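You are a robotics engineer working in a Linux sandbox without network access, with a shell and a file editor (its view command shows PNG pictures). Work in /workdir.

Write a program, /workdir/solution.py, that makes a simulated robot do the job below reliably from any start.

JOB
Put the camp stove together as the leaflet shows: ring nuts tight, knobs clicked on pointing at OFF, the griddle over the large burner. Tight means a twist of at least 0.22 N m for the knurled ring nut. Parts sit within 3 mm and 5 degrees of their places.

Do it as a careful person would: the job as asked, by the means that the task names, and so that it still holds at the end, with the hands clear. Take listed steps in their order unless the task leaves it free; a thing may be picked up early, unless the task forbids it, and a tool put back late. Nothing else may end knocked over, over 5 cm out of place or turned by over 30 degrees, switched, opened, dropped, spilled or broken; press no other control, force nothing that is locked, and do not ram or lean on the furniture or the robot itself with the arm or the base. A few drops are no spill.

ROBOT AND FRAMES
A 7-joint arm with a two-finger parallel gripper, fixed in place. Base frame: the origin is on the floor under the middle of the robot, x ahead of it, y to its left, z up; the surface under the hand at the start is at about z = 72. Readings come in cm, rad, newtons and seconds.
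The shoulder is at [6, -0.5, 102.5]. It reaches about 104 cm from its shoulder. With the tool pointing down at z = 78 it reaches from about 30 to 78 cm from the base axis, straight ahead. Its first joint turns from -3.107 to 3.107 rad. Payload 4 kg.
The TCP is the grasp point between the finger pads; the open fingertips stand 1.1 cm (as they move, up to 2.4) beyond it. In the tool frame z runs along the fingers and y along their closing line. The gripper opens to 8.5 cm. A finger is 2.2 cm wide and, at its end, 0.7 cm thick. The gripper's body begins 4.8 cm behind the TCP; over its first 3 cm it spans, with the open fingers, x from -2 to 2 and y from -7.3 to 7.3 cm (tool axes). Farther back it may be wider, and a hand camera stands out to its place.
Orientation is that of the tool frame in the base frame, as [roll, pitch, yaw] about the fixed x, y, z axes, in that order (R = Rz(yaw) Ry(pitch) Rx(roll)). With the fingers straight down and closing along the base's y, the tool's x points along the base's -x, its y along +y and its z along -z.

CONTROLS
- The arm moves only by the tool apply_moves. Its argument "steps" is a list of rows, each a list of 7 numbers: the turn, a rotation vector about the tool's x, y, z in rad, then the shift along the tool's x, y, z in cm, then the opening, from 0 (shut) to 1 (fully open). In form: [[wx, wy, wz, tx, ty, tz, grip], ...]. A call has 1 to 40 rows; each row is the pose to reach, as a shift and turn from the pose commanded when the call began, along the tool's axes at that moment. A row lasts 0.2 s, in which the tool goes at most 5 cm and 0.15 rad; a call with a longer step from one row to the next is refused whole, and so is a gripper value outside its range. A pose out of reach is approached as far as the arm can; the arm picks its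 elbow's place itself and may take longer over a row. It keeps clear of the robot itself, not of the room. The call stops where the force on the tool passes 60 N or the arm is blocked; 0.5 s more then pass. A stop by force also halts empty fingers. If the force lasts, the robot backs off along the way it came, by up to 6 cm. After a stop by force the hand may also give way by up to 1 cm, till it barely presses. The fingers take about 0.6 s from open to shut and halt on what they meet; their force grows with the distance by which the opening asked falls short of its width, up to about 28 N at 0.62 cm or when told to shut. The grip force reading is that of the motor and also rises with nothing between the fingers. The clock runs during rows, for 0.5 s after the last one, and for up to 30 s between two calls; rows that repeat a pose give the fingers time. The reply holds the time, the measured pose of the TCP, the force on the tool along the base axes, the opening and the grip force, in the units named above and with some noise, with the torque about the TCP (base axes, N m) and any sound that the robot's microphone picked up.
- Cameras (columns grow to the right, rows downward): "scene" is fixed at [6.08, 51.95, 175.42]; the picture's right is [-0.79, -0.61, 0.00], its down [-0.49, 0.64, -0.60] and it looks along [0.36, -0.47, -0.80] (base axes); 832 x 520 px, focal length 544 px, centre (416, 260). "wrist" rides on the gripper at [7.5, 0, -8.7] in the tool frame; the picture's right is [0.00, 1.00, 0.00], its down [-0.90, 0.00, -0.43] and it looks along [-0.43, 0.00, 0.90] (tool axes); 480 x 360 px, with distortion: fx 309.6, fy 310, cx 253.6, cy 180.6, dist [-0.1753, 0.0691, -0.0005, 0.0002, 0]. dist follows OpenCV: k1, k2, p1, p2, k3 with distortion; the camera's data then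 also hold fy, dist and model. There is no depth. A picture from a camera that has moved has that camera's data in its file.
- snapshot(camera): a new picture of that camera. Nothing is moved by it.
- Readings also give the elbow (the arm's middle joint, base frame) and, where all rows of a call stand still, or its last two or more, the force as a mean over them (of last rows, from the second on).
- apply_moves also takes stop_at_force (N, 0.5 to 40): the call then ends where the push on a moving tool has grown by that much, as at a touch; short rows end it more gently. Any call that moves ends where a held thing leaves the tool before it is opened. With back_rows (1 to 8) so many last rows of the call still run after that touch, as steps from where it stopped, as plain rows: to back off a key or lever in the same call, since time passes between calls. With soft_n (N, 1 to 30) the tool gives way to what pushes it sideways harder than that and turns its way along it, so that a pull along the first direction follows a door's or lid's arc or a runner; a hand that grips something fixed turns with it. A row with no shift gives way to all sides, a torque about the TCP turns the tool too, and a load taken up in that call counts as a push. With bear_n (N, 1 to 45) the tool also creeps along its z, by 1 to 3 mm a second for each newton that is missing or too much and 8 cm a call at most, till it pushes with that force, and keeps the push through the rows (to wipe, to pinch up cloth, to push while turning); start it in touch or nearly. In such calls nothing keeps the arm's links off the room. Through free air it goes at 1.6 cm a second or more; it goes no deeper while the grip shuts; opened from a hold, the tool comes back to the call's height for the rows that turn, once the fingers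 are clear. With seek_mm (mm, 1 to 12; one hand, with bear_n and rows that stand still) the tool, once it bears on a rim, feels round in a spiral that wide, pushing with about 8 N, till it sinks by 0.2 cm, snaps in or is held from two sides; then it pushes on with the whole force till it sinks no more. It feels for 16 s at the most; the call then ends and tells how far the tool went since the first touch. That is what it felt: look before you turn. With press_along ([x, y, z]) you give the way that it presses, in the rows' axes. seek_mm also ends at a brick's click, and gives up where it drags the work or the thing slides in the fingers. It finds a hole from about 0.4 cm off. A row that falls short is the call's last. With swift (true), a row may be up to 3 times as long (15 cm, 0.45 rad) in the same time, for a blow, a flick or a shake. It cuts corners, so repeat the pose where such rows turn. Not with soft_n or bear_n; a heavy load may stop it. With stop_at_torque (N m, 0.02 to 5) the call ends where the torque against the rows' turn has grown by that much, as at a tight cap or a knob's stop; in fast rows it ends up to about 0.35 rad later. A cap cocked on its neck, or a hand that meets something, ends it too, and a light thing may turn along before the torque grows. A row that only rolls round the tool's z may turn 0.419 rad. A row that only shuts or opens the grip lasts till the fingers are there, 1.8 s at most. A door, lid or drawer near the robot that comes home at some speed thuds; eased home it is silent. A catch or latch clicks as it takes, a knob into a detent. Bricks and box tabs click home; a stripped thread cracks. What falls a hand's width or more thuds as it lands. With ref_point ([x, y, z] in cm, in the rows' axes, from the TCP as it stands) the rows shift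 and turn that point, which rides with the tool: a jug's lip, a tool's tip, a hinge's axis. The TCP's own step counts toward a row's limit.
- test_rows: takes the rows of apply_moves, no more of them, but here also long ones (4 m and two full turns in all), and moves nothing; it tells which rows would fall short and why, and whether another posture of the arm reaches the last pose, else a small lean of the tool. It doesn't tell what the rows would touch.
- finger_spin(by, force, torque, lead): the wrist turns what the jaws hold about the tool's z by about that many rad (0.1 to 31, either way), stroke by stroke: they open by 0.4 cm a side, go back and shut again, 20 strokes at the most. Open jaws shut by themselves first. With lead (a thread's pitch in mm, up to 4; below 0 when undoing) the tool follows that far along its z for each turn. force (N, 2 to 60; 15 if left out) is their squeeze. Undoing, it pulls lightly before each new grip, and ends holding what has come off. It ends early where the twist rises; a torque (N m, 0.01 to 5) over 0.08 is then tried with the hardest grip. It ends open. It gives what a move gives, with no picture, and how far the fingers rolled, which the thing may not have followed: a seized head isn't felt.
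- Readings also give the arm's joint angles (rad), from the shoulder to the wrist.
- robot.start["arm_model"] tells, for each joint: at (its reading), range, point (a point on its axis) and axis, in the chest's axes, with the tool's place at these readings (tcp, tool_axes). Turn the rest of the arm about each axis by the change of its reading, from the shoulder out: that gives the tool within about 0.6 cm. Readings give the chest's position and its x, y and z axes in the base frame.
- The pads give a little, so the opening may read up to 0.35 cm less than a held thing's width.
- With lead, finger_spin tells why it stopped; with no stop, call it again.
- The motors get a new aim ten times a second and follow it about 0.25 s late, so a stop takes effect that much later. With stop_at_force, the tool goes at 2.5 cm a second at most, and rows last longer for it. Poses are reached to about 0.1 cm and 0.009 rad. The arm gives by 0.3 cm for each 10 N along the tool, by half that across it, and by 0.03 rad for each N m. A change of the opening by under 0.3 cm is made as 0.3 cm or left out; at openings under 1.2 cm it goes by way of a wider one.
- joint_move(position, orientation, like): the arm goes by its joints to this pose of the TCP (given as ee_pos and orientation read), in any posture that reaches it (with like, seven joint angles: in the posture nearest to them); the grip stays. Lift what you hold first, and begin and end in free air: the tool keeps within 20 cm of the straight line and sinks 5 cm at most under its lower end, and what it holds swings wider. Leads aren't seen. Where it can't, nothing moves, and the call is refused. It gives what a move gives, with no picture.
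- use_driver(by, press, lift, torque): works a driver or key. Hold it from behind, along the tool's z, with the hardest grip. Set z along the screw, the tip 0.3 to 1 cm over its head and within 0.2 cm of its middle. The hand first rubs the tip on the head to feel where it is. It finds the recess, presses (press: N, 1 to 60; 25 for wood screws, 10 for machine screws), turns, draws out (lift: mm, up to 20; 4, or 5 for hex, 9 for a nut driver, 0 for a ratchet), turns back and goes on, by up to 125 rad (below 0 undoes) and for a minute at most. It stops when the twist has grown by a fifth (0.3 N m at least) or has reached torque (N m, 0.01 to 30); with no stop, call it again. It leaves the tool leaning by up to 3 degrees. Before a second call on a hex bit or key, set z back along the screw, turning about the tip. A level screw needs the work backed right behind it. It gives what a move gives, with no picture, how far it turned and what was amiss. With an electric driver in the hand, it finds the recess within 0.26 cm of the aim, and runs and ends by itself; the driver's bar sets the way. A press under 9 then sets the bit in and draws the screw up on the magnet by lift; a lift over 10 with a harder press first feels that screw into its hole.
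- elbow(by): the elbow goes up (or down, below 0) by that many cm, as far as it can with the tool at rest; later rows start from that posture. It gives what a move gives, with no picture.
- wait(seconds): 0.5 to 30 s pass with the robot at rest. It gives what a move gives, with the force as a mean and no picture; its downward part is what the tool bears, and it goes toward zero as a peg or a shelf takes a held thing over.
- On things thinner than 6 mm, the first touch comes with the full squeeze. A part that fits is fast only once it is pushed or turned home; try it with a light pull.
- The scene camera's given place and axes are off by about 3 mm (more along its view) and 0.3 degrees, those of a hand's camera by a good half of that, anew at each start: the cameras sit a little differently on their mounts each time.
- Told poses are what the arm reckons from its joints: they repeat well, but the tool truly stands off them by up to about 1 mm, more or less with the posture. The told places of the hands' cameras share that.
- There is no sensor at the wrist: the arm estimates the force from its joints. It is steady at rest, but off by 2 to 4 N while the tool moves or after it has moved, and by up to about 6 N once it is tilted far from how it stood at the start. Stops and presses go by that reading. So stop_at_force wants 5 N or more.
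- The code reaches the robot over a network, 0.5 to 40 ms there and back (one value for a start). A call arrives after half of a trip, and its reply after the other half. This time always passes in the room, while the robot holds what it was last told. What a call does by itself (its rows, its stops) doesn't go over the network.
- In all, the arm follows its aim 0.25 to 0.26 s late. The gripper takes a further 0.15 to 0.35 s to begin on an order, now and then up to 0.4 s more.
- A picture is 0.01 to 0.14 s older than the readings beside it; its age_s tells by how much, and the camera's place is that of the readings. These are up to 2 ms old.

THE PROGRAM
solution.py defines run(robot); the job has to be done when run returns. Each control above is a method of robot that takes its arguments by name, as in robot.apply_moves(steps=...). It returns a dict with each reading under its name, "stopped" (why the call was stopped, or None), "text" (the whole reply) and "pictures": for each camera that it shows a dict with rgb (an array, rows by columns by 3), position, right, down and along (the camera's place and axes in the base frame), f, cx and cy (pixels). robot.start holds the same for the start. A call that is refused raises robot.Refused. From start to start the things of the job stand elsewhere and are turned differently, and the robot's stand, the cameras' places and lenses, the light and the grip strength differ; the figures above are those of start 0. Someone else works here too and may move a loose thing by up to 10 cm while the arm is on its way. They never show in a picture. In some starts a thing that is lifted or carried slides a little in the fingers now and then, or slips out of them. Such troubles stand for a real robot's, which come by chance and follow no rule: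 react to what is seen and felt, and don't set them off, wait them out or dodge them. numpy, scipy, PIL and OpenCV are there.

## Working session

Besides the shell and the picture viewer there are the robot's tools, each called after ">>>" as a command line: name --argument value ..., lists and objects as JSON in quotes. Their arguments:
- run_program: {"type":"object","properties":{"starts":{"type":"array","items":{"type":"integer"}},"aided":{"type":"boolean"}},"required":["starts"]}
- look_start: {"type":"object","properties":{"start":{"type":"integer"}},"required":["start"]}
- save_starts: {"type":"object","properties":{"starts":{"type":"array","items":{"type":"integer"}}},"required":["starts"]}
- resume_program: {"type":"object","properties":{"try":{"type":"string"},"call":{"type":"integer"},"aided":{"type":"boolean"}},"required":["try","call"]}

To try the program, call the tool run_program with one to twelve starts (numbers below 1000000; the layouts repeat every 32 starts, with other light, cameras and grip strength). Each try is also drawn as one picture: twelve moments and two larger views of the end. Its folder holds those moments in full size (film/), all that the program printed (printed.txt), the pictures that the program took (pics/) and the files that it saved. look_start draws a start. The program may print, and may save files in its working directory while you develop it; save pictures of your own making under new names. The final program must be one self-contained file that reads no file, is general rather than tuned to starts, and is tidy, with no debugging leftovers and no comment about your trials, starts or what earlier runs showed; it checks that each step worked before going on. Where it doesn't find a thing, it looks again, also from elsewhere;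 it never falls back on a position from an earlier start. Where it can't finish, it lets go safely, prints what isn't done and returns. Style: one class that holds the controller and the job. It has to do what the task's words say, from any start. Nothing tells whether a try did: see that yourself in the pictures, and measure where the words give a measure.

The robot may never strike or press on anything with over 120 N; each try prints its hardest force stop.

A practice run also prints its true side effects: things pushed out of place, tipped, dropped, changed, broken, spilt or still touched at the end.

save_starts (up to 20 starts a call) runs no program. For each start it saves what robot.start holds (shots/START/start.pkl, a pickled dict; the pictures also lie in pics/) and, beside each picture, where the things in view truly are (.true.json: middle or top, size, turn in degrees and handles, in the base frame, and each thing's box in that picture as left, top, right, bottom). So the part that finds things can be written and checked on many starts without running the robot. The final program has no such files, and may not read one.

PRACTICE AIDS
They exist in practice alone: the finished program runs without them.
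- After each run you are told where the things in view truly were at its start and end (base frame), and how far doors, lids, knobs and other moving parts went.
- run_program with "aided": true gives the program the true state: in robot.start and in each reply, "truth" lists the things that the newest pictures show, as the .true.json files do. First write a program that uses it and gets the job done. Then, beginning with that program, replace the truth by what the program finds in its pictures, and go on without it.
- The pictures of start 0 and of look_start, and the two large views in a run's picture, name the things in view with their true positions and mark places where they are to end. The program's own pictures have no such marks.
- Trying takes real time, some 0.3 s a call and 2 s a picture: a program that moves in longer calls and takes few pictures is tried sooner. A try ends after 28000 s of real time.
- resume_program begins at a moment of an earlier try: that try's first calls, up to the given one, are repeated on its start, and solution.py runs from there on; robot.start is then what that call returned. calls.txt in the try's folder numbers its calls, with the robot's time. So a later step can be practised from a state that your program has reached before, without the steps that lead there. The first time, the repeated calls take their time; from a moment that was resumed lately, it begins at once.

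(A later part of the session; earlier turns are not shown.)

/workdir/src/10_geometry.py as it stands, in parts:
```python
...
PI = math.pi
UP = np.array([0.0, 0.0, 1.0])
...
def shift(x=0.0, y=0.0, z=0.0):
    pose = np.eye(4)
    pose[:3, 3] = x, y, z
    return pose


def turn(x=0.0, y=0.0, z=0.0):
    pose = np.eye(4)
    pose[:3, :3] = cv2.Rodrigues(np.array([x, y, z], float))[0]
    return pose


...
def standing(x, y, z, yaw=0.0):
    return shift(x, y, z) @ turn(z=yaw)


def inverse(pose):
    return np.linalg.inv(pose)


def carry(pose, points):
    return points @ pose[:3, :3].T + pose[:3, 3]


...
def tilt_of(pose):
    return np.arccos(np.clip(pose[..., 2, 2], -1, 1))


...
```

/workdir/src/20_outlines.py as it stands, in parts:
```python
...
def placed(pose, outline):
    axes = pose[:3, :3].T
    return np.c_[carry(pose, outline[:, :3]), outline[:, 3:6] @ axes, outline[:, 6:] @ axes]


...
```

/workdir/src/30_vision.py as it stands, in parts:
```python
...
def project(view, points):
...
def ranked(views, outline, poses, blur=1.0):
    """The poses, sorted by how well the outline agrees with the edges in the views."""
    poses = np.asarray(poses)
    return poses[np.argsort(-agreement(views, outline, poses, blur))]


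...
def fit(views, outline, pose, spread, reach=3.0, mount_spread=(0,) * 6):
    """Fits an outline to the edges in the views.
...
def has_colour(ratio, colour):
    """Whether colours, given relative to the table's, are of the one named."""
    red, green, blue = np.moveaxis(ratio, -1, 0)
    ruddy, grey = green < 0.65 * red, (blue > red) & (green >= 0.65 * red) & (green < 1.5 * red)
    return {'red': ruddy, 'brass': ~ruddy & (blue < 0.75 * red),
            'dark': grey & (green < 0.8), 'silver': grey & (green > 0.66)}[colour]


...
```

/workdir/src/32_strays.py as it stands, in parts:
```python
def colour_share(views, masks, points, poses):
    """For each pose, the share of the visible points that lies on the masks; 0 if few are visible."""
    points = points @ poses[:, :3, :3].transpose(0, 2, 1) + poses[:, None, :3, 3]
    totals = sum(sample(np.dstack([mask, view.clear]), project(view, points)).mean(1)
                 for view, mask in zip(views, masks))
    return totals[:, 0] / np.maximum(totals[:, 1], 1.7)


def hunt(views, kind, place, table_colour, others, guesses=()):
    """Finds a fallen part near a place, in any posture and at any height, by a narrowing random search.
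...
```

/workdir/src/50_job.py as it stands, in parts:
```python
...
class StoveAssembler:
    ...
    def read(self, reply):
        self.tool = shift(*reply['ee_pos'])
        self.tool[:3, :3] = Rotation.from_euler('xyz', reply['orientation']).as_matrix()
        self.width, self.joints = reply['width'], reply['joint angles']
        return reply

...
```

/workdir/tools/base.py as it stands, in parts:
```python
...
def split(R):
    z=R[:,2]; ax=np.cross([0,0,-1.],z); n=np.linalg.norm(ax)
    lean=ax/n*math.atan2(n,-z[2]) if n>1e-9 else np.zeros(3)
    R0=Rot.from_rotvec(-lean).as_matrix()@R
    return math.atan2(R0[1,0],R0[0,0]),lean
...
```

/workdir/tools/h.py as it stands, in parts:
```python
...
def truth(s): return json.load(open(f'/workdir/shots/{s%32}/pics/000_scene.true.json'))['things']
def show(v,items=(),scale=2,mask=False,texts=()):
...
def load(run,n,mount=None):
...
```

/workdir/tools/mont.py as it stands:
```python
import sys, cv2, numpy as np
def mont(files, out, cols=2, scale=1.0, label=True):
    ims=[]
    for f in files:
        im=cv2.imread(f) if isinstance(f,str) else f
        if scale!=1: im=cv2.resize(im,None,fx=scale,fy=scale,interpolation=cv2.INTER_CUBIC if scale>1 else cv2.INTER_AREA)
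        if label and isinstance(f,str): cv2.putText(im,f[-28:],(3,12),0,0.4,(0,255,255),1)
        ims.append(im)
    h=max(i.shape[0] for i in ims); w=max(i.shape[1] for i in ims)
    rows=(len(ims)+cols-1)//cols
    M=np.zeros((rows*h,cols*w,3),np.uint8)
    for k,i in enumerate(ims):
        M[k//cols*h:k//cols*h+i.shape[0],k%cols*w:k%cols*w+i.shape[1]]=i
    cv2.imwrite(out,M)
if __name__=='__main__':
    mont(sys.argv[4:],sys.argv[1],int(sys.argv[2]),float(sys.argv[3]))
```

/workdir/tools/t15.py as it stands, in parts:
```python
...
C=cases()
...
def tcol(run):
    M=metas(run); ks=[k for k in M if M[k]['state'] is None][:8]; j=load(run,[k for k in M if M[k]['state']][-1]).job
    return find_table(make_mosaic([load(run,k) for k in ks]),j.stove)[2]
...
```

```bash
cd /workdir; sed -n 260,680p src/50_job.py
```

```text
        cramped = np.where(margin < 0, np.inf, 0.06 * np.maximum(5 - margin, 0) ** 2)
        return poses, pose_costs(poses, opening, near(solids, seat), DECK_Z) + cramped

    def plan(self, part, step=None):
        """The grasp that suits both where the part stands and, with a step, where it goes."""
        grasps, floor = grasps_for(part), self.floor_under(part.pose)
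        poses = part.pose @ np.array([grasp.pose for grasp in grasps])
        solids = near(self.solids([part], body=floor < DECK_Z), part.pose)
        costs = pose_costs(poses, grasps[0].opening, solids, floor)
        costs += [grasp.cost for grasp in grasps] + 0.1 * np.abs(roll_of(poses) - roll_of(self.tool))
        for failed in self.failed:
            costs += [3.0 * alike(pose, failed, 1.5, 0.35) for pose in poses]
        best, least = None, np.inf
        for index in np.argsort(costs):
            if costs[index] + 0.05 >= least:
                break
            grasp, cost = grasps[index], costs[index]
            if step is not None:
                cost += self.placings(step, self.stove @ step.seat, grasp.held, grasp.opening)[1].min()
            if cost < least:
                best, least = grasp, cost
        if best is None:
            raise RuntimeError(f'there is no way to take the {part.kind.name}')
        return best

    # -------------------------------------------------------------- finding

    def find(self, kind):
        """A loose part of a kind; looks the table over again where none is known."""
        if kind.family == 'shield':
            return self.find_shield(kind)
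        if self.lost is not None:
            stray, self.lost = self.find_stray(kind, self.lost), None
            if stray is not None:
                return stray
        for search in (self.far_sweep, self.near_sweep, lambda: self.far_sweep(0.2), None):
            parts = [part for part in self.loose_parts() if part.kind is kind]
            if parts:
                return min(parts[:2], key=lambda part: any(apart(part.pose, pose) < 8 for pose in self.failed))
            for view in search() if search else ():
                self.note_parts(view)
        return None

    def find_stray(self, kind, place):
        for slant, roll in ((0.0, 0.0), (0.45, -1.3), (0.45, 1.3), (0.3, PI)):
            self.note_parts(self.look_at(np.r_[place[:2], TABLE_Z + 2], 30.0, slant, roll))

    def find_shield(self, kind):
        """A shield that is still to be fitted; finds the rack anew if the shield is not where it was."""
        for _ in range(2):
            shield = next((part for part in self.shields if part.kind is kind), None)
            if shield is None:
                break
            if self.measure_shield(shield):
                return shield
            left = [placed(inverse(self.rack) @ part.pose, part.kind.outline) for part in self.shields]
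            self.rack = self.find_again(self.rack, np.vstack([RACK_BLOCK, *left]), self.shields)
        return None

    def measure_shield(self, shield):
        """Measures a standing shield in two views in which its ends show; tells whether it is there."""
        middle = carry(shield.pose, 6 * UP)
        facing = min((wrap(yaw_of(shield.pose) + side - azimuth_of(middle)) for side in (-PI / 2, PI / 2)), key=abs)
        facing += PI if abs(facing) < 1.0 else 0.0
        shield.views = [self.look_at(middle, 20 + shield.kind.radius, 0.45, facing + side) for side in (-0.5, 0.5)]
        outline = shield.kind.outline
        pose = ranked(shield.views, outline, poses_around(shield.pose, (0, 2.0, 0.1), (1, 0.8, 0.1)))[0]
        found = fit(shield.views, outline, pose, (1, 0.3, 0.05, 0.02, 0, 0.01))
        if found.match > 0.35:
            shield.pose = straightened(found.pose)
        return found.match > 0.35

    def find_again(self, pose, outline, contents):
        """Looks for a big thing round its last pose; returns its pose, and moves its contents along."""
        views = [self.look_at(pose[:3, 3], 45.0, 0.35, roll) for roll in (-1.9, PI, 1.9)]
        found = lock_on(views, outline, [pose], (11, 11), 0.25)
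        if found.match < 0.3:
            return pose
        for part in contents:
            part.pose = found.pose @ inverse(pose) @ part.pose
        return found.pose

    def confirm(self, part, view, sightings=()):
        """Takes a part's pose from a close view, or forgets the part if it is not there."""
        if part.kind.family == 'shield':
            found = fit([*part.views, view], part.kind.outline, part.pose, (0.1, 0.3, 0.02, 0.02, 0, 0.01), 4.0)
            if found.match < 0.3:
                raise RuntimeError(f'the {part.kind.name} is not where it was')
            part.pose = straightened(found.pose)
            return
        found = refine_part([view], part.kind, part.pose)
        if found.seen < 0.3:
            return
        rivals = [other for other in sightings if overlap(other, part) and other.kind is not part.kind
                  and other.match > found.match + 0.1]
        self.forget(part)
        if found.match < 0.3 or rivals:
            self.sightings += [other for other in sightings if overlap(other, part)]
            raise RuntimeError(f'the {part.kind.name} is not where it was')
        if part.kind.symmetry:
            period = 2 * PI / part.kind.symmetry
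            found.pose = found.pose @ turn(z=period * round((yaw_of(part.pose) - yaw_of(found.pose)) / period))
        part.pose, part.weight = found.pose, 10.0
        self.sightings.append(part)

    # -------------------------------------------------------------- holding

    def pick(self, part, step=None):
        """Takes a part up, looking at it again as the hand comes near."""
        self.failed.append(part.pose)
        try:
            grasp = self.plan(part, step)
        except RuntimeError:
            self.confirm(part, self.look_at(part.pose[:3, 3], 25.0, 0.0, 0.0))
            grasp = self.plan(part, step)
        for _ in range(3):
            self.opening = grasp.opening
            self.travel(backed(part.pose @ grasp.pose, [9.0])[0])
            view = self.look()
            self.confirm(part, view, self.note_parts(view))
            grasp = self.plan(part, step)
            if alike(backed(part.pose @ grasp.pose, [9.0])[0], self.tool, 2.0, 0.3):
                break
        self.move(backed(part.pose @ grasp.pose, [2.4])[0])
        self.confirm(part, self.look())
        goal = self.failed[-1] = part.pose @ grasp.pose
        self.move(backed(goal, [2.1])[0])
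        self.send(backed(goal, (1.7, 1.3, 0.9, 0.6, 0.35, 0.15, 0.0, 0.0)), stop_at_force=8.0)
        if not alike(self.tool, goal, 0.25, 0.04):
            raise RuntimeError(f'the fingers met something on their way to the {part.kind.name}')
        self.set_jaws(max(grasp.width - 0.8, 0.0))
        if not max(0.5 * grasp.width, grasp.width - 0.4) < self.width < grasp.width + 0.35:
            raise RuntimeError(f'the fingers did not close on the {part.kind.name}')
        self.failed.pop()
        self.held = SimpleNamespace(kind=part.kind, pose=grasp.held, grasp=grasp, width=self.width, part=part)
        if part.kind.family == 'shield':
            self.shields = [other for other in self.shields if other is not part]
            self.send(backed(self.aim, np.arange(1, 9) * 0.4))
            return
        self.forget(part)
        self.lift()

    def lift(self):
        """Takes the held part off its support and measures how it sits between the pads."""
        held, outline = self.held, self.held.kind.outline
        if held.kind is GRIDDLE or max(tilt_of(held.part.pose), tilt_of(held.grasp.pose @ held.grasp.held)) > 0.05:
            self.move(lifted(self.aim, [3.0])[0], 1.0)
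            held.seen = self.fit_held(self.look(), held.pose, True)
            held.pose = held.seen.pose if held.seen.match > 0.4 else held.pose
            return
        view = self.look()
        guesses = [held.part.pose, *(self.tool @ turn(z=a) @ held.pose for a in np.linspace(-0.1, 0.1, 11))]
        found = fit([view], outline, ranked([view], outline, guesses)[0], (0.3, 0.3, 0.02, 0.01, 0.01, 0.1), 5.0)
        if found.match > 0.3 and found.seen > 0.15:
            held.pose = inverse(self.tool) @ found.pose
        held.seen = self.fit_held(view, held.pose)
        self.move(lifted(self.aim, [2.0])[0], 1.0)

    def holding(self):
        return self.held is not None and self.width > max(0.5 * self.held.width, self.held.width - 0.4)

    def fit_held(self, view, pose, search=False):
        """Fits the held part, which can slide and turn between the pads; the pose is in the tool frame."""
        pads = shift(z=fingertip(self.width) - 0.6)
        outline, guess = placed(inverse(pads) @ pose, self.held.kind.aloft), self.tool @ pads
        if search:
            spans = (0, 0.9, 0.1), (1, 0.12, 0.12), (2, 0.9, 0.15), (4, 0.2, 0.05)
            guess = ranked([view], outline, poses_around(guess, *spans))[0]
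        found = fit([view], outline, guess, (0.2, 0.08, 0.2, 0.03, 0.05, 0.01))
        found.pose = inverse(self.tool) @ found.pose @ inverse(pads) @ pose
        return found

    def check_hold(self, view):
        """Makes sure that the part is still held, and measures it anew if it has slid."""
        held = self.held
        if not self.holding():
            raise RuntimeError(f'the {held.kind.name} has slipped out')
        if held.kind.family == 'shield':
            return
        seen = held.seen
        found = max((self.fit_held(view, seen.pose, search) for search in (False, True)), key=lambda f: f.match)
        before, now = (project(view, carry(self.tool @ pose, held.kind.aloft[:, :3]))
                       for pose in (seen.pose, found.pose))
        trusted = found.match > max(0.35, 0.6 * seen.match) and found.seen > 0.15
        if trusted and np.linalg.norm(now - before, axis=1).mean() > 2.5:
            held.pose, held.seen = found.pose @ inverse(seen.pose) @ held.pose, found
        if tilt_of(inverse(held.grasp.held) @ held.pose) > MOST_SAG:
            raise RuntimeError(f'the {held.kind.name} has turned in the fingers')
        if held.kind is KNOB:
            found = fit([view], KNOB.marks, self.tool @ held.pose, (0.3, 0.3, 0, 0, 0, 0.2))
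            if found.match > 0.6:
                held.pose = held.pose @ turn(z=yaw_of(inverse(self.tool @ held.pose) @ found.pose))

    def let_go(self):
        """Opens the fingers round the held part, and returns the pose in which it is left."""
        pose, opening, self.held = self.tool @ self.held.pose, self.held.grasp.opening, None
        self.set_jaws(opening)
        return pose

    def set_down(self):
        """Puts the held part on a free patch of the table, as nearly upright as the hand can get it."""
        held = self.held
        if held.kind.family == 'shield':
            goal = held.part.pose @ held.grasp.pose
            self.shields.insert(0, held.part)
        else:
            goal = self.plan_rest()
        self.travel(lifted(goal, [3.5])[0])
        self.press_down(goal, 6.0, 0.2)
        self.lost = self.let_go()[:3, 3]
        self.move(backed(self.aim, [6.0])[0], 2.0)

    def plan_rest(self):
        """The tool pose for set_down."""
        held, solids = self.held, self.solids()
        upright = inverse(held.pose)
        axis = np.cross(upright[:3, 2], -UP)
        axis /= np.linalg.norm(axis) + 1e-9
        tilts, yaws = (grid.ravel() for grid in np.meshgrid(np.radians(np.arange(0, 81, 5)), ALL_YAWS))
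        poses = np.array([turn(z=yaw) @ turn(*axis * tilt) @ upright for tilt, yaw in zip(tilts, yaws)])
        touch = lowest(poses, underside_spheres(held.kind, held.pose))
        drops = np.maximum(touch + 0.15 - lowest(poses, hand_spheres(held.grasp.opening)), 0)
        poses[:, 2, 3] += drops - touch
        spots = [shift(*around_arm(radius, azimuth, TABLE_Z))
                 for radius in np.arange(44, 73, 4) for azimuth in np.arange(-1.3, 1.31, 0.08)]
        probe = np.array([[0.0, 0.0, 1.0, held.kind.radius + 3.0 * (tilt_of(upright) < 2.3)]])
        spots = [spot for spot in spots if inside(self.table, spot[:3, 3]) > 10 and clearance(spot, probe, solids) > 3]
        best, least = None, np.inf
        for rank, spot in enumerate(sorted(spots, key=lambda spot: apart(spot, self.tool))[::2]):
            costs = pose_costs(spot @ poses, held.grasp.opening, near(solids, spot), TABLE_Z)
            costs += 6 * tilts + drops + 0.03 * apart(spot, self.tool)
            if costs.min() < least:
                best, least = spot @ poses[costs.argmin()], costs.min()
            if least < 1.5 + rank / 2:
                break
        if best is None:
            raise RuntimeError(f'there is no room to put the {held.kind.name} down')
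        return best

    # -------------------------------------------------------------- fitting

    def follow_stove(self, step, view):
        """The seat of a step as a view shows it."""
        kind = self.held.kind
        view = SimpleNamespace(**{**vars(view), 'clear': view.clear.copy(), 'fields': {}})
        if kind is not SUPPORT and kind.family != 'shield':
            shape = np.vstack([circle(kind.radius, z)[:, :3] for z in (0, kind.height)])
            blank_out(view, carry(self.tool @ self.held.pose, shape))
        if fit([view], STOVE_SHELL, self.stove, (0.1, 0.1, 0.02, 0, 0, 0.005)).match < 0.22:
            self.stove = self.find_again(self.stove, STOVE_SHELL, self.fitted)
            raise RuntimeError('the stove is not where it was')
        seat = self.stove @ step.seat
        if step.guide is not None:
            found = fit([view], step.guide, seat, (0.1, 0.1, 0, 0, 0, 0), 4.0)
            if found.match > 0.5 and found.seen > 0.5:
                return found.pose
        return seat

    def put_on(self, step):
        """Carries the held part over its place and lowers it home."""
        kind, grasp = step.kind, self.held.grasp
        seat = self.stove @ step.seat
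        poses, costs = self.placings(step, seat, self.held.pose, grasp.opening)
        if np.isinf(costs.min()):
            raise RuntimeError(f'the {kind.name} cannot be put on as it is held')
        spin = turn(z=step.yaws[np.argmin(costs + 0.05 * np.abs(roll_of(poses) - roll_of(self.tool)))])
        goal = seat @ spin @ inverse(self.held.pose)
        aside = goal[:3, 0] * (1, 1, 0) * (0.0 if step.guide is None or kind is SUPPORT else -0.9 * kind.radius)
        self.travel(lifted(shift(*aside) @ goal, [8.0])[0])
        view = self.look()
        self.check_hold(view)
        seat = self.follow_stove(step, view) @ spin
        self.lower(step, seat)
        if kind is KNOB:
            self.snap_on(seat)
        self.lost = self.let_go()[:3, 3]
        if kind is NUT:
            self.tighten(seat)
        self.move(backed(self.aim, [6.0])[0], 2.0)
        if kind is not NUT and kind is not KNOB:
            self.check_seat(step, seat)
        self.fitted.append(SimpleNamespace(kind=kind, pose=seat))
        self.lost = None

    def lower(self, step, seat):
        """Lowers the held part till it rests on its seat; where it catches, tries again close by."""
        for offset in SEARCH_OFFSETS:
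            for _ in range(3):
                hover = lifted(seat @ shift(*offset) @ inverse(self.held.pose), [step.hover])[0]
                self.move(hover)
                self.check_hold(self.look())
                goal = seat @ shift(*offset) @ inverse(self.held.pose)
                if alike(lifted(goal, [step.hover])[0], hover, 0.1, 0.03):
                    break
            self.move(lifted(goal, [step.hover])[0])
            if self.press_down(goal, step.force)[0] < step.slack:
                return
            self.move(lifted(self.aim, [0.5])[0], 1.0)
        raise RuntimeError(f'the {step.kind.name} does not go home')

    def point_knob(self, seat):
        """Turns the held knob about its axis till it points as it should."""
        self.check_hold(self.look())
        pose = self.aim @ self.held.pose
        error = wrap(yaw_of(seat) - yaw_of(pose))
        if abs(error) > 0.02:
            self.move(pose @ turn(z=error) @ inverse(self.held.pose))

    def snap_on(self, seat):
        """Presses the knob till it clicks, or holds against a light pull."""
        self.point_knob(seat)
        goal = shift(z=(seat - self.aim @ self.held.pose)[2, 3]) @ self.aim
        for force in (28.0, 36.0):
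            if 'snap' in str(self.press_down(goal, force, force / 20)[1].get('heard')):
                return
            self.move(goal, 1.0)
            if self.send(lifted(goal, np.arange(1, 7) * 0.1), stop_at_force=6.0)['stopped']:
                return
        raise RuntimeError('the knob does not click')

    def tighten(self, seat):
        """Runs the nut down its post till it is tight; one that jams on the way is undone."""
        opening, turned, tight = self.opening, 0.0, False
        upright = tool_pose(azimuth_of(seat[:3, 3]) + float(np.clip(roll_of(self.tool), -2, 2)))
        for _ in range(8):
            height = max(NUT_TRAVEL - turned / (2 * PI) * NUT_LEAD / 10, 0.0) + WALLS['nut'][0]
            self.move(shift(*seat[:3, 3]) @ shift(z=height + fingertip(2 * NUT.radius)) @ upright, 1.0)
            reply = self.read(self.robot.finger_spin(by=12.5, force=20.0, torque=NUT_TORQUE, lead=NUT_LEAD))
            self.aim, turned = self.tool, turned + reply['fingers rolled']
            tight = 'torque asked' in (reply['stopped'] or '')
            if tight:
                break
            if self.width < 2 * NUT.radius + 0.5:
                self.set_jaws(opening)
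        jammed = tight and turned < NUT_TRAVEL / NUT_LEAD * 10 * 2 * PI * 0.7
        if jammed:
            self.read(self.robot.finger_spin(by=-turned - 3.0, force=30.0, lead=-NUT_LEAD))
            self.aim = self.tool
        if jammed or not tight:
            self.set_jaws(opening)
            raise RuntimeError('the ring nut does not come tight')

    def check_seat(self, step, seat):
        """Looks whether the part that was let go sits in its place."""
        part = SimpleNamespace(kind=step.kind, pose=seat)
        if step.kind.family == 'shield':
            self.shields.insert(0, part)
            if not self.measure_shield(part) or abs((inverse(seat) @ part.pose)[0, 3]) > 0.24:
                raise RuntimeError(f'the {step.kind.name} is not in its place')
            self.shields.pop(0)
        else:
            views = [self.look()]
            for roll in (-1.3, 1.3, None):
                found = fit(views, step.kind.outline, seat, (0.15, 0.15, 0.1, 0.02, 0.02, 0.1), 5.0)
                if found.match > 0.35 and alike(found.pose, seat, 0.27, 0.08):
                    break
                if roll is None:
                    raise RuntimeError(f'the {step.kind.name} is not in its place')
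                views.append(self.look_at(seat[:3, 3], 20.0, 0.4, roll))

    # -------------------------------------------------------------- the whole job

    def recover(self):
        """Gets the hand empty and clear after a mishap."""
        if self.holding():
            self.move(lifted(self.aim, [3.0])[0], 1.0)
            self.set_down()
            return
        if self.held is not None:
            self.lost, self.held = (self.tool @ self.held.pose)[:3, 3], None
        elif self.opening < self.width:
            self.set_jaws(self.width + 1.4)
        self.move(backed(self.aim, [4.0])[0], 2.0)

    def fit_part(self, step):
        """Tries a step till its part is in place; a part that has fallen over is stood up first."""
        self.failed, trouble = [], None
        for _ in range(ATTEMPTS):
            try:
                if trouble is not None:
                    self.recover()
                    trouble = None
                part = self.find(step.kind)
                if part is None:
                    trouble = f'no {step.kind.name} was found'
                    break
                if tilt_of(part.pose) > 0.1:
                    self.pick(part)
                    self.set_down()
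                    continue
                self.pick(part, step)
                self.put_on(step)
                return
            except (RuntimeError, self.robot.Refused) as error:
                trouble = error
        raise RuntimeError(trouble or f'the {step.kind.name} does not stay upright')

    def run(self):
        steps = leaflet_steps()
        try:
            self.survey()
            while steps:
                self.fit_part(steps[0])
                steps.pop(0)
        except (RuntimeError, self.robot.Refused) as trouble:
            print(f'Stopped, because {trouble}. Not fitted:', ', '.join(step.kind.name for step in steps))
            with contextlib.suppress(RuntimeError, self.robot.Refused):
                self.recover()
        with contextlib.suppress(RuntimeError, self.robot.Refused):
            self.move(lifted(self.aim, [max(0.0, 108.0 - self.aim[2, 3])])[0])


def run(robot):
    StoveAssembler(robot).run()
```

```bash
cd /workdir; cat tools/t15.py tools/data.py tools/x_drop.py tools/ed.py tools/build.py tools/dbg.py tools/s.py; ls tools runs
```

```text
exec(open('/workdir/tools/data.py').read())
from multiprocessing import Pool
C=cases()
C+=[SimpleNamespace(run='023_start145',kind='knob',mode='nat',place=[49.6,26.3,80],views=[288,290,292,294],truth=None),SimpleNamespace(run='023_start145',kind='knob',mode='nat',place=[17.8,48.5,80],views=[307,309,311,313],truth=None)]
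@functools.lru_cache(None)
def tcol(run):
    M=metas(run); ks=[k for k in M if M[k]['state'] is None][:8]; j=load(run,[k for k in M if M[k]['state']][-1]).job
    return find_table(make_mosaic([load(run,k) for k in ks]),j.stove)[2]
def one(i):
    c=C[i]; k=KINDS[c.kind]; V=[load(c.run,n) for n in c.views[:4]]; j=V[0].job; t0=time.process_time()
    f=hunt(V,k,np.array(c.place),tcol(c.run),j.loose_parts()+j.fitted)
    if f is None: return i,f'{i} {c.kind} NONE',None,False
    mid=carry(f.pose,UP*k.height/2); tilt=math.degrees(tilt_of(f.pose)); ok=None; s=''
    if c.truth:
        d=mid-c.truth[0]; dt=abs(tilt-c.truth[1])
        if k is NUT: dt=min(dt,abs(180-tilt-c.truth[1]))
        ok=np.linalg.norm(d)<.45 and dt<8; s=f'd{np.linalg.norm(d):.2f} true {c.truth[1]}'
    ims=[]
    for v in V[:4]:
        p=np.array(c.truth[0]) if c.truth else mid
        u=np.clip(project(v,p).round().astype(int),0,(479,359)); h=int(28+10*k.radius)
        im=cv2.copyMakeBorder(show(v,[placed(f.pose,k.body[::2])],2),*[2*h]*4,0)[2*u[1]:2*u[1]+4*h,2*u[0]:2*u[0]+4*h]
        ims.append(cv2.resize(im,(200,200)))
    return i,f"{i} {c.kind[:5]}{c.kind.split()[-1]} sc{f.score:.2f} m{f.match:.2f} t{tilt:.0f} z{mid[2]:.1f} {s} {time.process_time()-t0:.0f}s",label(np.hstack(ims),f'{i}'),ok
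ids=[int(a) for a in sys.argv[1:]] or range(len(C))
cv2.setNumThreads(1)
R=Pool(8).map(one,ids)
print('ok',sum(bool(r[3]) for r in R),'scores',sorted(float(r[1].split(' sc')[1][:4]) for r in R if r[3]))
for i,t,im,ok in R:
    if not ok: print(t,'BAD' if ok is not None else '')
ims=[r[2] for r in R if r[2] is not None and (not r[3] or sys.argv[1:])][:20]
mont(ims,'/workdir/tmp/a.png',2,1)
exec(open('/workdir/tools/h.py').read())
import ast
def cases(prefix='024'):
    out=[]
    for f in sorted(glob.glob(f'/workdir/runs/{prefix}*/log.txt')):
        run=f.split('/')[-2]
        for l in open(f):
            if ' DATA ' in l:
                d=ast.literal_eval(l.split(' DATA ')[1]); d['run']=run; out.append(SimpleNamespace(**d))
    return out

def _drop(self, kind, mode, rng):
    """Picks a part and lets it fall: tilted onto a free spot, or upright onto the stove or another part."""
    global grasps_for
    normal = grasps_for
    self.failed = []; self.lost = None
    part = self.find(kind)
    if mode in (170, 100):
        low = WALLS[kind.family][0]; w = 2.92 if kind is KNOB else 2 * kind.radius
        G = []
        for yaw, p in itertools.product(ALL_YAWS, np.radians(np.arange(30, 75, 5) if mode > 100 else (35, 45, 55))):
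            g = tip_grasp((0, 0, low), low - LOWEST_TIP, w, 2 * kind.radius + 1.4, yaw, p); g.cost = -4 * p; g.p = p; G.append(g)
        grasps_for = lambda part: G
    try: self.pick(part)
    finally: grasps_for = normal
    g = self.held.grasp
    solids = self.solids()
    if mode in (170, 100):
        spots = [shift(*around_arm(r, a, TABLE_Z)) for r in np.arange(44, 73, 4) for a in np.arange(-1.3, 1.31, 0.08)]
        spots = sorted((s for s in spots if inside(self.table, s[:3, 3]) > 12), key=lambda s: -clearance(s, np.array([[0, 0, 1, 6.0]]), solids))[:12]
        best = None
        for back in np.radians(np.arange(min(mode - math.degrees(g.p), 75), 10, -5)):
            P = np.array([s @ tool_pose(y, -back) for s in spots for y in ALL_YAWS])
            sp = np.vstack([hand_spheres(g.opening), [[*carry(self.held.pose, UP * kind.height / 2), kind.radius]]])
            P[:, 2, 3] += TABLE_Z + 1.0 - lowest(P, sp)
            c = pose_costs(P, g.opening, solids, TABLE_Z) + [0.02 * apart(p, self.tool) for p in P] + 0.5 * np.maximum(4 - reach_margin(P), 0)
            if c.min() < 3.5: best = P[c.argmin()]; break
        self.travel(lifted(best, [5.0])[0]); self.move(best, 1.0)
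    else:
        if mode == 'stove': at = self.stove @ shift(rng.uniform(-14, 14), rng.uniform(-9, 9), 6.0)
        else:
            others = [p for p in self.loose_parts() if 40 < np.hypot(*(p.pose[:3, 3] - SHOULDER)[:2]) < 70]
            o = others[rng.integers(len(others))]; a = rng.uniform(0, 7); d = rng.uniform(0.5, 1.0) * (o.kind.radius + 0.6 * kind.radius)
            at = o.pose @ shift(d * math.cos(a), d * math.sin(a), 9.0)
        P = np.array([at @ turn(z=y) @ inverse(self.held.pose) for y in ALL_YAWS])
        self.travel(P[pose_costs(P, g.opening, solids, TABLE_Z).argmin()])
    place = self.let_go()[:3, 3]; self.move(backed(self.aim, [5.0])[0], 2.0)
    return place
def _nearest(kind, place):
    key = {'ring nut': 'nut'}.get(kind.name, kind.name)
    return min((t for t in _G.truth if key in t['name']), key=lambda t: np.hypot(*(np.array(t['centre'][:2]) - place[:2])), default=None)
def sub(f,a,b):
    s=open(f).read(); assert s.count(a)==1,(f,a,s.count(a)); open(f,'w').write(s.replace(a,b))
def between(f,a,b,new):
    s=open(f).read(); assert s.count(a)==1,(f,a,s.count(a)); i=s.index(a); j=s.index(b,i) if b else len(s); open(f,'w').write(s[:i]+new+s[j:])
G,O,H,V,F,S,T,J=['/workdir/src/'+n+'.py' for n in '10_geometry 20_outlines 25_hand 30_vision 35_fixtures 40_space 45_steps 50_job'.split()]
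D='/workdir/tools/dbg.py'
"""build.py [final | dbg | resume RUN STEP]"""
import sys, glob, pickle, base64
src=''.join(open(f).read() for f in sorted(glob.glob('/workdir/src/[0-8]*.py')))
mode=sys.argv[1] if len(sys.argv)>1 else 'dbg'
if mode!='final':
    dbg=open('/workdir/tools/dbg.py').read()
    if mode=='resume':
        n,state=pickle.load(open(f'/workdir/runs/{sys.argv[2]}/meta.pkl','rb'))['step'+sys.argv[3]]
        dbg=dbg.replace('_RESUME = None',f'_RESUME = ({n}, {base64.b64encode(state)!r}, {int(sys.argv[4]) if sys.argv[4:] else 99})'); print('resume at call',n)
    import os
    src+=dbg+(open(os.environ['X']).read() if os.environ.get('X') else '')
compile(src,'solution.py','exec')
open('/workdir/solution.py','w').write(src)


# ================================================================== PRACTICE WRAPPER (not in the final file)
import pickle as _pk, time as _tm, io as _io, sys as _sys, base64 as _b64, traceback as _tb
np.set_printoptions(precision=2, suppress=True, linewidth=200)
_KINDS = {k.name: k for k in ROUND_KINDS + [SHORT_SHIELD, LONG_SHIELD]}
_G = SimpleNamespace(n=0, t=0.0, meta={}, job=None, truth=[], stack=[], fits=[])
_RESUME = None
_SKIP = False
class _P(_pk.Pickler):
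    def persistent_id(self, o):
        return o.name if isinstance(o, SimpleNamespace) and any(o is k for k in _KINDS.values()) else None
class _U(_pk.Unpickler):
    def persistent_load(self, n): return _KINDS[n]
def _strip(p): return SimpleNamespace(**{k: v for k, v in vars(p).items() if k != 'views'})
def _state(j):
    d = {k: v for k, v in vars(j).items() if k not in ('robot', 'steps', 'survey')}
    d['shields'] = [_strip(p) for p in d['shields']]
    b = _io.BytesIO(); _P(b).dump(d); return b.getvalue()
_LOG = open('log.txt', 'w', buffering=1); _SHORT = []
def _log(*a):
    print(f'[{_G.n:4d} {_G.t:6.1f}]', *a, file=_LOG)
    if a[0] in ('MISHAP in', 'CRASH', 'SKIP', 'REFUSED'): _SHORT.append(f'{_G.n} s{len(_G.job.fitted)} ' + ' '.join(map(str, a[:4]))[:110])
def _d(a, b):
    m = inverse(a) @ b
    return f'{m[:3,3]} {np.degrees(rotvec_of(m)).round(1)}'
class _Robot:
    def __init__(s, r): s.r = r; s.start = r.start; s.Refused = r.Refused
    def __getattr__(s, name):
        f = getattr(s.r, name)
        def call(**kw):
            try: r = f(**kw)
            except s.r.Refused as e:
                _log('REFUSED', name, str(e)[:200]); raise
            _G.n += 1; _G.t = r.get('time', _G.t)
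            if name == 'snapshot':
                j = _G.job; _G.truth = r.get('truth') or []
                _G.meta[_G.n] = dict(tool=j.tool, width=j.width, mount=j.mount, where='/'.join(_G.stack), truth=_G.truth, state=_state(j) if j.leaflet is not None else None)
            else:
                st = r.get('stopped'); _G.last = r
                _G.meta.setdefault('calls', []).append((_G.n, name, '/'.join(_G.stack), r.get('ee_pos'), r.get('orientation'), r.get('joint angles'), r.get('ft_force'), st))
                if st and 'left the tool' in st: _log('SLIP', _G.job.held and _G.job.held.kind.name, 'tool', r['ee_pos'], 'since grip %.1f' % (_G.t - _G.grip[0]), 'moved', np.array(r['ee_pos']) - _G.grip[1])
                if _G.job.held is None: _G.grip = _G.t, np.array(r['ee_pos'])
                if st and 'as much as was asked' not in st: _log('STOP', name, st[:260], 'w', r.get('width'), 'F', r.get('ft_force'))
                if r.get('heard'): _log('HEARD', r['heard'], '/'.join(_G.stack))
                if any('out of reach' in k for k in r): _log('OUT OF REACH', '/'.join(_G.stack), r['ee_pos'], r['joint angles'])
                if name == 'finger_spin': _log('spin', r.get('fingers rolled'), r['ee_pos'], r['torque'])
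            return r
        return call
def _true(kind, pose):
    key = {'ring nut': 'nut', 'griddle': 'griddle'}.get(kind.name, kind.name)
    c = [t for t in _G.truth if key in t['name']]
    if not c: return ''
    t = min(c, key=lambda t: np.hypot(*(np.array(t['centre'][:2]) - pose[:2, 3])))
    return f"TRUE d{np.array(t['centre'])-carry(pose, UP*kind.height/2)} tilt {t['tilt']} yaw {t['yaw']}/{math.degrees(yaw_of(pose)):.0f}"
_fit = fit
def fit(views, outline, pose, *a, **k):
    f = _fit(views, outline, pose, *a, **k); f.start = pose; _G.fits.append(f); return f
def _fs(f): return f'm{f.match:.2f} s{f.seen:.2f} {_d(f.start, f.pose)}'
def _wrap(name, after=None):
    f = getattr(StoveAssembler, name, None)
    if f is None: return
    def g(self, *a, **k):
        _G.stack.append(name); n0 = len(_G.fits); t0 = _tm.process_time()
        before = SimpleNamespace(held=None if self.held is None else self.held.pose, arg=getattr(a[0], 'pose', None) if a else None)
        try: r = f(self, *a, **k)
        except RuntimeError as e:
            if not getattr(e, 'told', 0): _log('MISHAP in', '/'.join(_G.stack), ':', e, '|', [_fs(x) for x in _G.fits[n0:][-2:]]); _log('   last', _G.last.get('stopped'), 'F', _G.last.get('ft_force'), 'T', _G.last.get('torque'), 'w', self.width, 'miss', _d(_G.goal, self.tool), 'q', self.joints); e.told = 1
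            raise
        finally: _G.stack.pop()
        if after: after(self, a, r, _G.fits[n0:], before, _tm.process_time() - t0)
        return r
    setattr(StoveAssembler, name, g)
def _pol(p): v = to_polar(p); return f'r{v[0]:.0f} az{math.degrees(v[1]):.0f} roll{v[3]:.2f} lean{np.degrees(v[4:]).round()}'
def _survey(j, a, r, F, b, dt):
    _log('survey cpu %.0f' % dt, 'stove', j.stove[:3, 3], round(math.degrees(yaw_of(j.stove)), 1), 'mount', _d(np.eye(4), j.mount), 'rack', j.rack[:2, 3], round(math.degrees(yaw_of(j.rack))), 'leaflet', j.leaflet[:2, 3], round(math.degrees(yaw_of(j.leaflet))))
    L = j.loose_parts(); _log('   ', len(L), [(p.kind.name, *p.pose[:2, 3].round(1).tolist()) for p in L])
_wrap('survey', _survey)
_wrap('find_furniture', lambda j, a, r, F, b, dt: _log('furniture', round(max(f.match for f in F[:8]), 2), round(max(f.match for f in F[8:]), 2)))
_wrap('calibrate', lambda j, a, r, F, b, dt: _log('calibrate', [round(f.match, 2) for f in F[-3:]]))
_wrap('plan', lambda j, a, r, F, b, dt: _log('  plan', _pol(a[0].pose @ r.pose), 'room %.2f' % clearance(a[0].pose @ r.pose, hand_spheres(r.opening), j.solids([a[0]])), 'cpu %.1f' % dt))
_wrap('confirm', lambda j, a, r, F, b, dt: _log('  confirm', f'm{max(f.match for f in F[:4]):.2f} s{F[0].seen:.2f}', _d(b.arg, a[0].pose), _true(a[0].kind, a[0].pose)))
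_wrap('measure_shield', lambda j, a, r, F, b, dt: _log('  shield', _pol(j.tool), _fs(F[-1]), _d(b.arg, a[0].pose), _true(a[0].kind, a[0].pose)))
_wrap('pick', lambda j, a, r, F, b, dt: _log('  picked w', j.width, [round(f.match, 2) for f in F[-2:]], 'vs plan', _d(j.held.grasp.held, j.held.pose), 'free', _d(j.held.pose, getattr(j.held, 'seen', j.held).pose)))
_wrap('check_hold', lambda j, a, r, F, b, dt: _log('  hold', 'SLID' if not alike(j.held.pose, b.held, 1e-3, 1) else '', ' | '.join(f'm{f.match:.2f}'  for f in F), _d(b.held, j.held.pose) if j.held.pose is not b.held else '', 'w', j.width, _true(j.held.kind, j.tool @ j.held.pose)))
_wrap('follow_stove', lambda j, a, r, F, b, dt: _log('  follow', _pol(j.tool), ' | '.join(_fs(f) for f in F[-2:])))
_wrap('press_down', lambda j, a, r, F, b, dt: _log('  press', a[1], 'gap %.2f' % r[0], 'xy', (j.tool - a[0])[:2, 3], 'stopped' if r[1]['stopped'] else 'no stop', r[1]['ft_force']))
_wrap('check_seat', lambda j, a, r, F, b, dt: _log('  seat', ' | '.join(_fs(f) for f in F[-3:]), _true(a[0].kind, a[1])))
for _n in ('put_on', 'tighten', 'recover', 'find', 'look_at', 'sweep', 'set_down', 'find_stray', 'find_again', 'unwind', 'lower', 'snap_on'): _wrap(_n)
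_send = StoveAssembler.send
def _sd(self, poses, **k): _G.goal = poses[-1]; return _send(self, poses, **k)
StoveAssembler.send = _sd
_fit_part = StoveAssembler.fit_part
def _fp(self, step):
    _log('STEP', len(self.fitted), step.kind.name)
    _G.meta[f'step{len(self.fitted)}'] = (_G.n, _state(self)); _pk.dump(_G.meta, open('meta.pkl', 'wb'))
    try: return _fit_part(self, step)
    except RuntimeError as e:
        if not _SKIP: raise
        _log('SKIP', step.kind.name, e); self.fitted.append(SimpleNamespace(kind=step.kind, pose=self.stove @ step.seat))
StoveAssembler.fit_part = _fp
def run(robot):
    j = _G.job = StoveAssembler(_Robot(robot))
    if _RESUME:
        _G.n = _RESUME[0]; vars(j).update(_U(_io.BytesIO(_b64.b64decode(_RESUME[1]))).load())
        j.survey = lambda: None
        global leaflet_steps
        rest = leaflet_steps()[len(j.fitted):][:_RESUME[2]]; leaflet_steps = lambda: rest
    try: j.run()
    except Exception: _log('CRASH', _tb.format_exc()[-90:]); _tb.print_exc(file=_LOG)
    _log('END fitted', len(j.fitted), 'cpu %.0f' % _tm.process_time())
    print(*_SHORT[:5], f'fitted {len(j.fitted)}, {len(_SHORT)} notes', sep='\n')
    _pk.dump(_G.meta, open('meta.pkl', 'wb'))
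# s.py RUNPREFIX : summary of mishaps and of the key numbers
import sys,glob,re
for d in sorted(glob.glob(f'/workdir/runs/{sys.argv[1]}*')):
    L=open(d+'/log.txt').read().split('\n'); print('==',d.split('/')[-1],L[-2][:60]); step=''; k=0
    for l in L:
        if 'STEP' in l: step=l.split('STEP')[1].strip()
        if any(w in l for w in ('MISHAP','SLIP','thud','crack','CRASH','REFUSED','stray')) and 'was stopped: stopped in row' not in l or ('STOP a' in l and 'left the tool' not in l):
            k+=1
            if k<int(sys.argv[2] if sys.argv[2:] else 8): print('  ',step,l[:190])
runs:
002_start1
004_start3
005_start3
006_start3
007_start3
008_start3
009_start0
009_start1
009_start10
009_start13
009_start16
009_start19
009_start20
009_start28
009_start30
009_start4
009_start5
009_start9
010_start0
010_start12
010_start19
010_start25
010_start4
011_start0
011_start12
011_start19
011_start25
011_start4
011_start8
012_start19
013_start19
014_start19
015_start0
016_start0
017_start0
018_start32
018_start36
018_start40
018_start41
018_start51
018_start57
019_start32
020_start100
020_start104
020_start115
020_start123
021_start115
022_start129
022_start130
022_start131
022_start132
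022_start133
022_start134
022_start135
022_start136
023_start137
023_start138
023_start139
023_start140
023_start141
023_start142
023_start143
023_start144
023_start145
023_start146
024_start12
024_start13
024_start15
024_start2
024_start4

tools:
base.py
build.py
c1.py
cal1.py
data.py
dbg.py
ed.py
ex1.py
ex2.py
ex3.py
ex4.py
ex5.py
ex6.py
geo.py
h.py
handbox.py
k1.py
lay.py
meas1.py
meas2.py
meas3.py
mont.py
r1.py
r2.py
r3.py
s.py
t1.py
t10.py
t11.py
t12.py
t13.py
t14.py
t15.py
t2.py
t3.py
t4.py
t5.py
t6.py
t7.py
t8.py
t9.py
v.py
x_data.py
x_drop.py
x_flip.py
x_probe.py
x_sup.py
z.py
```

```bash
cd /workdir; cat tools/h.py tools/x_data.py; time python3 tools/t15.py 1 24 52 7 51
```

```text
import sys, glob, pickle, json, time
sys.path.insert(0,'/workdir/tools')
exec(''.join(open(f).read() for f in sorted(glob.glob('/workdir/src/[0-8]*.py'))))
from mont import mont
np.set_printoptions(precision=2,suppress=True,linewidth=170)
def rec(run,n): return pickle.load(open(glob.glob(f'{run}/v_{n:03d}_*.pkl')[0],'rb'))
def loadv(run,n,mount=np.eye(4)):
    r=rec(run,n); v=make_view(r['pic'],mount); v.r=r; v.raw=r['pic']['rgb']
    v.tool=shift(*r['p']); v.tool[:3,:3]=r['R']
    if 'dist' in r['pic']:
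        for h in finger_hulls(r['width']): blank_out(v,carry(v.tool,h))
    return v
def truth(s): return json.load(open(f'/workdir/shots/{s%32}/pics/000_scene.true.json'))['things']
def show(v,items=(),scale=2,mask=False,texts=()):
    im=cv2.resize(v.raw[...,::-1],None,fx=scale,fy=scale,interpolation=cv2.INTER_CUBIC)
    if mask:
        m=cv2.resize(v.clear,None,fx=scale,fy=scale)<.5; im[m,0]=200
    for o in items:
        vis=((v.pose[:3,3]-o[:,:3])*o[:,6:]).sum(1)>0
        for u in (project(v,o[vis,:3])+.5)*scale-.5:
            if np.all(np.abs(u)<1e4): cv2.circle(im,(int(u[0]*16),int(u[1]*16)),12,(255,0,255),-1,cv2.LINE_AA,4)
    for p,t in texts:
        u=project(v,p)*scale; cv2.putText(im,t,(int(u[0]),int(u[1])),0,.45,(0,255,255),1)
    return im
import io as _io, functools, os
KINDS={k.name:k for k in ROUND_KINDS+[SHORT_SHIELD,LONG_SHIELD]}
class _U(pickle.Unpickler):
    def persistent_load(self,n): return KINDS[n]
@functools.lru_cache(None)
def metas(run):
    m=pickle.load(open(f'/workdir/runs/{run}/meta.pkl','rb'))
    keys=sorted(k for k in m if isinstance(k,int))
    fs=sorted((f for f in glob.glob(f'/workdir/runs/{run}/pics/*.png') if not os.path.basename(f).startswith('000_')),key=lambda f:int(os.path.basename(f).split('_')[0]))
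    for k,f in zip(keys,fs[-len(keys):]): m[k]['file']=f
    return {k:m[k] for k in keys}
class Fake:
    start=dict(ee_pos=[43,0,110],orientation=[PI,0,0],width=8.5,**{'joint angles':[0]*7})
def load(run,n,mount=None):
    m=metas(run)[n]; pic=json.load(open(m['file'][:-3]+'json')); pic['rgb']=cv2.imread(m['file'])[...,::-1]
    wrist='dist' in pic
    v=make_view(pic,(m['mount'] if mount is None else mount) if wrist else np.eye(4)); v.raw=pic['rgb']; v.tool=m['tool']; v.m=m; v.n=n; v.pic=pic
    if wrist:
        for h in finger_hulls(m['width']): blank_out(v,carry(v.tool,h))
    v.job=StoveAssembler(Fake())
    if m['state']: vars(v.job).update(_U(_io.BytesIO(m['state'])).load())
    return v
def label(im,t):
    im=np.ascontiguousarray(im); cv2.putText(im,t,(4,16),0,.55,(0,255,255),1); return im
def _fp2(self, step):
    rng = np.random.default_rng(int(abs(self.stove[0, 3]) * 10))
    for kind in (CUPS[0], CUPS[1], RINGS[0], RINGS[1], TOPS[0], TOPS[1], KNOB, KNOB, NUT, BOWL, SUPPORT, GRIDDLE):
        try:
            mode = [170, 170, 100, 100, 'stove', 'part'][rng.integers(6)] if kind.family in WALLS else ['stove', 'part'][rng.integers(2)]
            place = _drop(self, kind, mode, rng)
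            self.opening = 8.5; ns = []; ts = []
            for slant, roll in ((0.0, 0.0), (0.45, -1.6), (0.45, 1.6), (0.35, PI)):
                self.look_at(np.r_[place[:2], TABLE_Z + 2], 30.0, slant, roll, 90.0); ns.append(_G.n); ts.append(_nearest(kind, place))
            t = min(filter(None, ts), key=lambda t: np.hypot(*(np.array(t['centre'][:2]) - place[:2])), default=None)
            if t and kind.family in WALLS:
                for roll in (-1.3, 1.3): self.look_at(np.array(t['centre']), 17.0, 0.75, roll, 86.0); ns.append(_G.n)
            _log('DATA', repr(dict(kind=kind.name, mode=mode, place=place.round(1).tolist(), views=ns, truth=t and (t['centre'], t['tilt'], t['yaw']))))
            self.sightings = []
            for t in _G.robot_all():
                k = next((k for k in ROUND_KINDS if k.name in t['name'] or k is NUT and 'nut' in t['name']), None)
                if k: self.sightings.append(SimpleNamespace(kind=k, weight=5.0, pose=standing(*t['centre'][:2], max(72, t['centre'][2] - k.height / 2), math.radians(t['yaw'])), tilt=t['tilt']))
            _G.done = getattr(_G, 'done', []) + [p for p in self.sightings if p.tilt > 3 or p.pose[2, 3] > 72.2]
            self.fitted = [p for p in self.sightings if p.tilt > 3 or p.pose[2, 3] > 72.2]
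            self.sightings = [p for p in self.sightings if not any(p is q for q in self.fitted)]
        except (RuntimeError, TypeError, AttributeError) as e:
            _log('FAILED', kind.name, e); self.recover()
    raise RuntimeError('experiment over')
StoveAssembler.fit_part = _fp2
_seen = {}
def _all():
    out = []
    for n in sorted((k for k in _G.meta if isinstance(k, int)), reverse=True):
        for t in _G.meta[n]['truth']:
            count = sum(o['name'] == t['name'] for o in out)
            twice = any(w in t['name'] for w in ('bowl', 'nut', 'knob', 'support'))
            if count < 1 + twice and not any(o['name'] == t['name'] and math.dist(o['centre'], t['centre']) < 2 for o in out): out.append(t)
    return out
_G.robot_all = _all
ok 0 scores []
1 smallcup sc0.46 m0.46 t67 z72.4 d7.14 true 75 7s BAD
24 smallcup sc0.50 m0.50 t8 z72.2 d12.06 true 75 7s BAD
52 knobknob sc0.35 m0.35 t15 z73.4  5s 
7 knobknob sc0.44 m0.45 t6 z72.1  6s 
51 knobknob sc0.67 m0.67 t5 z73.3  5s 
real	0m16.123s
user	0m27.490s
sys	0m3.407s
```

View /workdir/tmp/a.png

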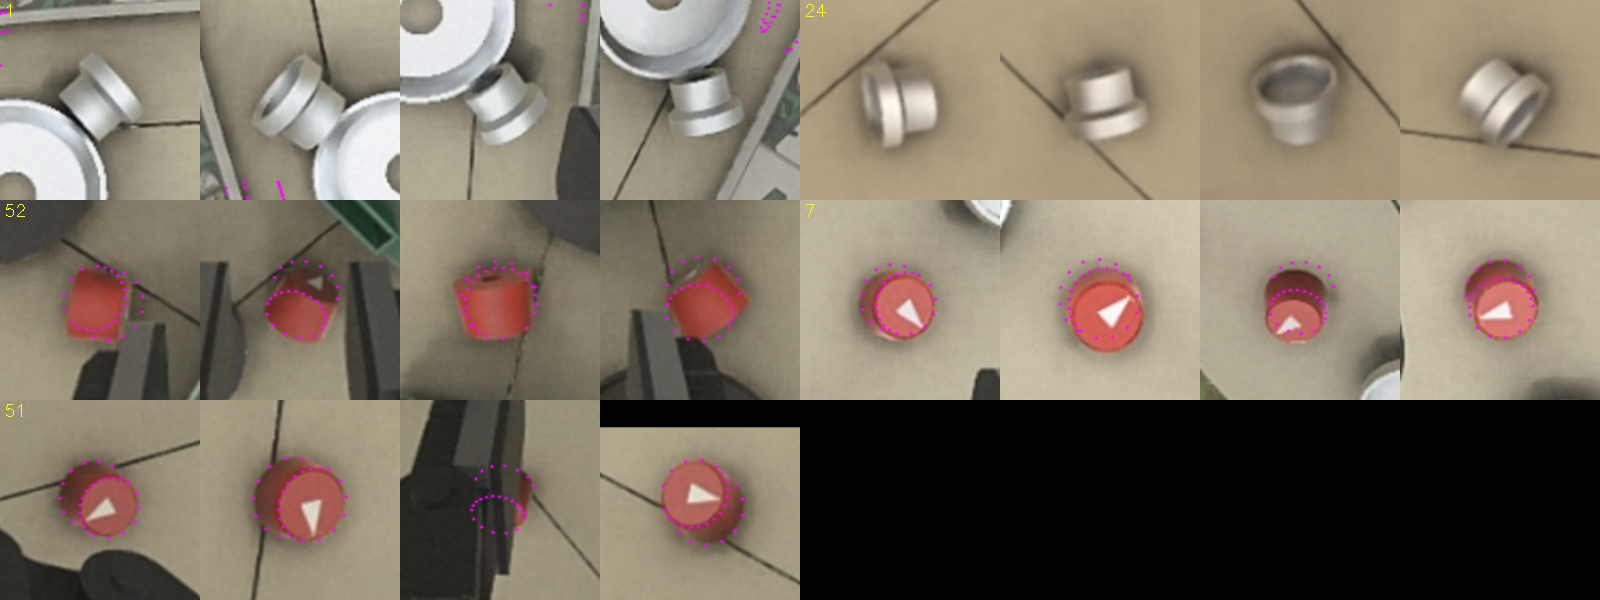

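```bash
cd /workdir; cat > tools/t16.py <<'EOF'
exec(open('/workdir/tools/t15.py').read().split('def one')[0])
ims=[]
for i in map(int,sys.argv[1:]):
    c=C[i]; k=KINDS[c.kind]; V=[load(c.run,n) for n in c.views[:4]]; tc=tcol(c.run)
    mid=np.array(c.truth[0]) if c.truth else np.array([17.8,48.5,73.5])
    middle=shift(z=k.height/2); body=placed(inverse(middle),k.body)
    if c.truth:
        P=np.array([standing(*mid,a)@turn(y=math.radians(c.truth[1])) for a in np.arange(0,2*PI,0.05)])
    else:
        f=hunt(V,k,np.array(c.place),tc,[]); mid=carry(f.pose,UP*1.0); mid[2]=73.5
        P=np.array([standing(*(mid+(x,y,0)),a)@turn(y=math.radians(96)) for a in np.arange(0,2*PI,0.1) for x in np.arange(-1,1.1,.2) for y in np.arange(-1,1.1,.2)])
    f=fit(V,body,ranked(V,body,P,1.0)[0],(.4,.4,.4,.15,.15,0))
    masks=[has_colour((v.rgb+1)/tc,k.colour)*v.clear for v in V]
    print(i,'m',f.match,'tilt',math.degrees(tilt_of(f.pose)),f.pose[:3,3],mid,'share',colour_share(V,masks,carry(inverse(middle),k.face),f.pose[None]))
    row=[];row2=[]
    for v,m in zip(V,masks):
        u=np.clip(project(v,mid).round().astype(int),0,(479,359)); h=36
        im=cv2.copyMakeBorder(show(v,[placed(f.pose,body)],4),*[4*h]*4,0)[4*u[1]:4*u[1]+8*h,4*u[0]:4*u[0]+8*h]
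        row.append(im)
        mm=cv2.copyMakeBorder((m*255).astype(np.uint8),*[h]*4,0)[u[1]:u[1]+2*h,u[0]:u[0]+2*h]
        row2.append(cv2.cvtColor(cv2.resize(mm,(4*h,4*h)),cv2.COLOR_GRAY2BGR))
    ims.append(np.hstack(row+[np.vstack([np.hstack(row2[:2]),np.hstack(row2[2:])])]))
cv2.imwrite('/workdir/tmp/a.png',np.vstack(ims))
EOF
python3 tools/t16.py 1 24 52 7
```

```text
1 m 0.627535789931676 tilt 76.49761424704896 [ 72.98 -10.25  73.82] [ 73.  -10.4  73.7] share [0.96]
24 m 0.5228188440135499 tilt 76.05091588543165 [ 55.28 -41.33  73.7 ] [ 55.3 -41.4  73.7] share [0.8]
52 m 0.4964023759795748 tilt 91.034083005184 [12.15 47.87 73.28] [12.11 48.08 73.5 ] share [0.99]
7 m 0.3394346085739155 tilt 96.0267996747731 [ 37.11 -28.17  73.88] [ 37.21 -28.62  73.5 ] share [0.59]
```

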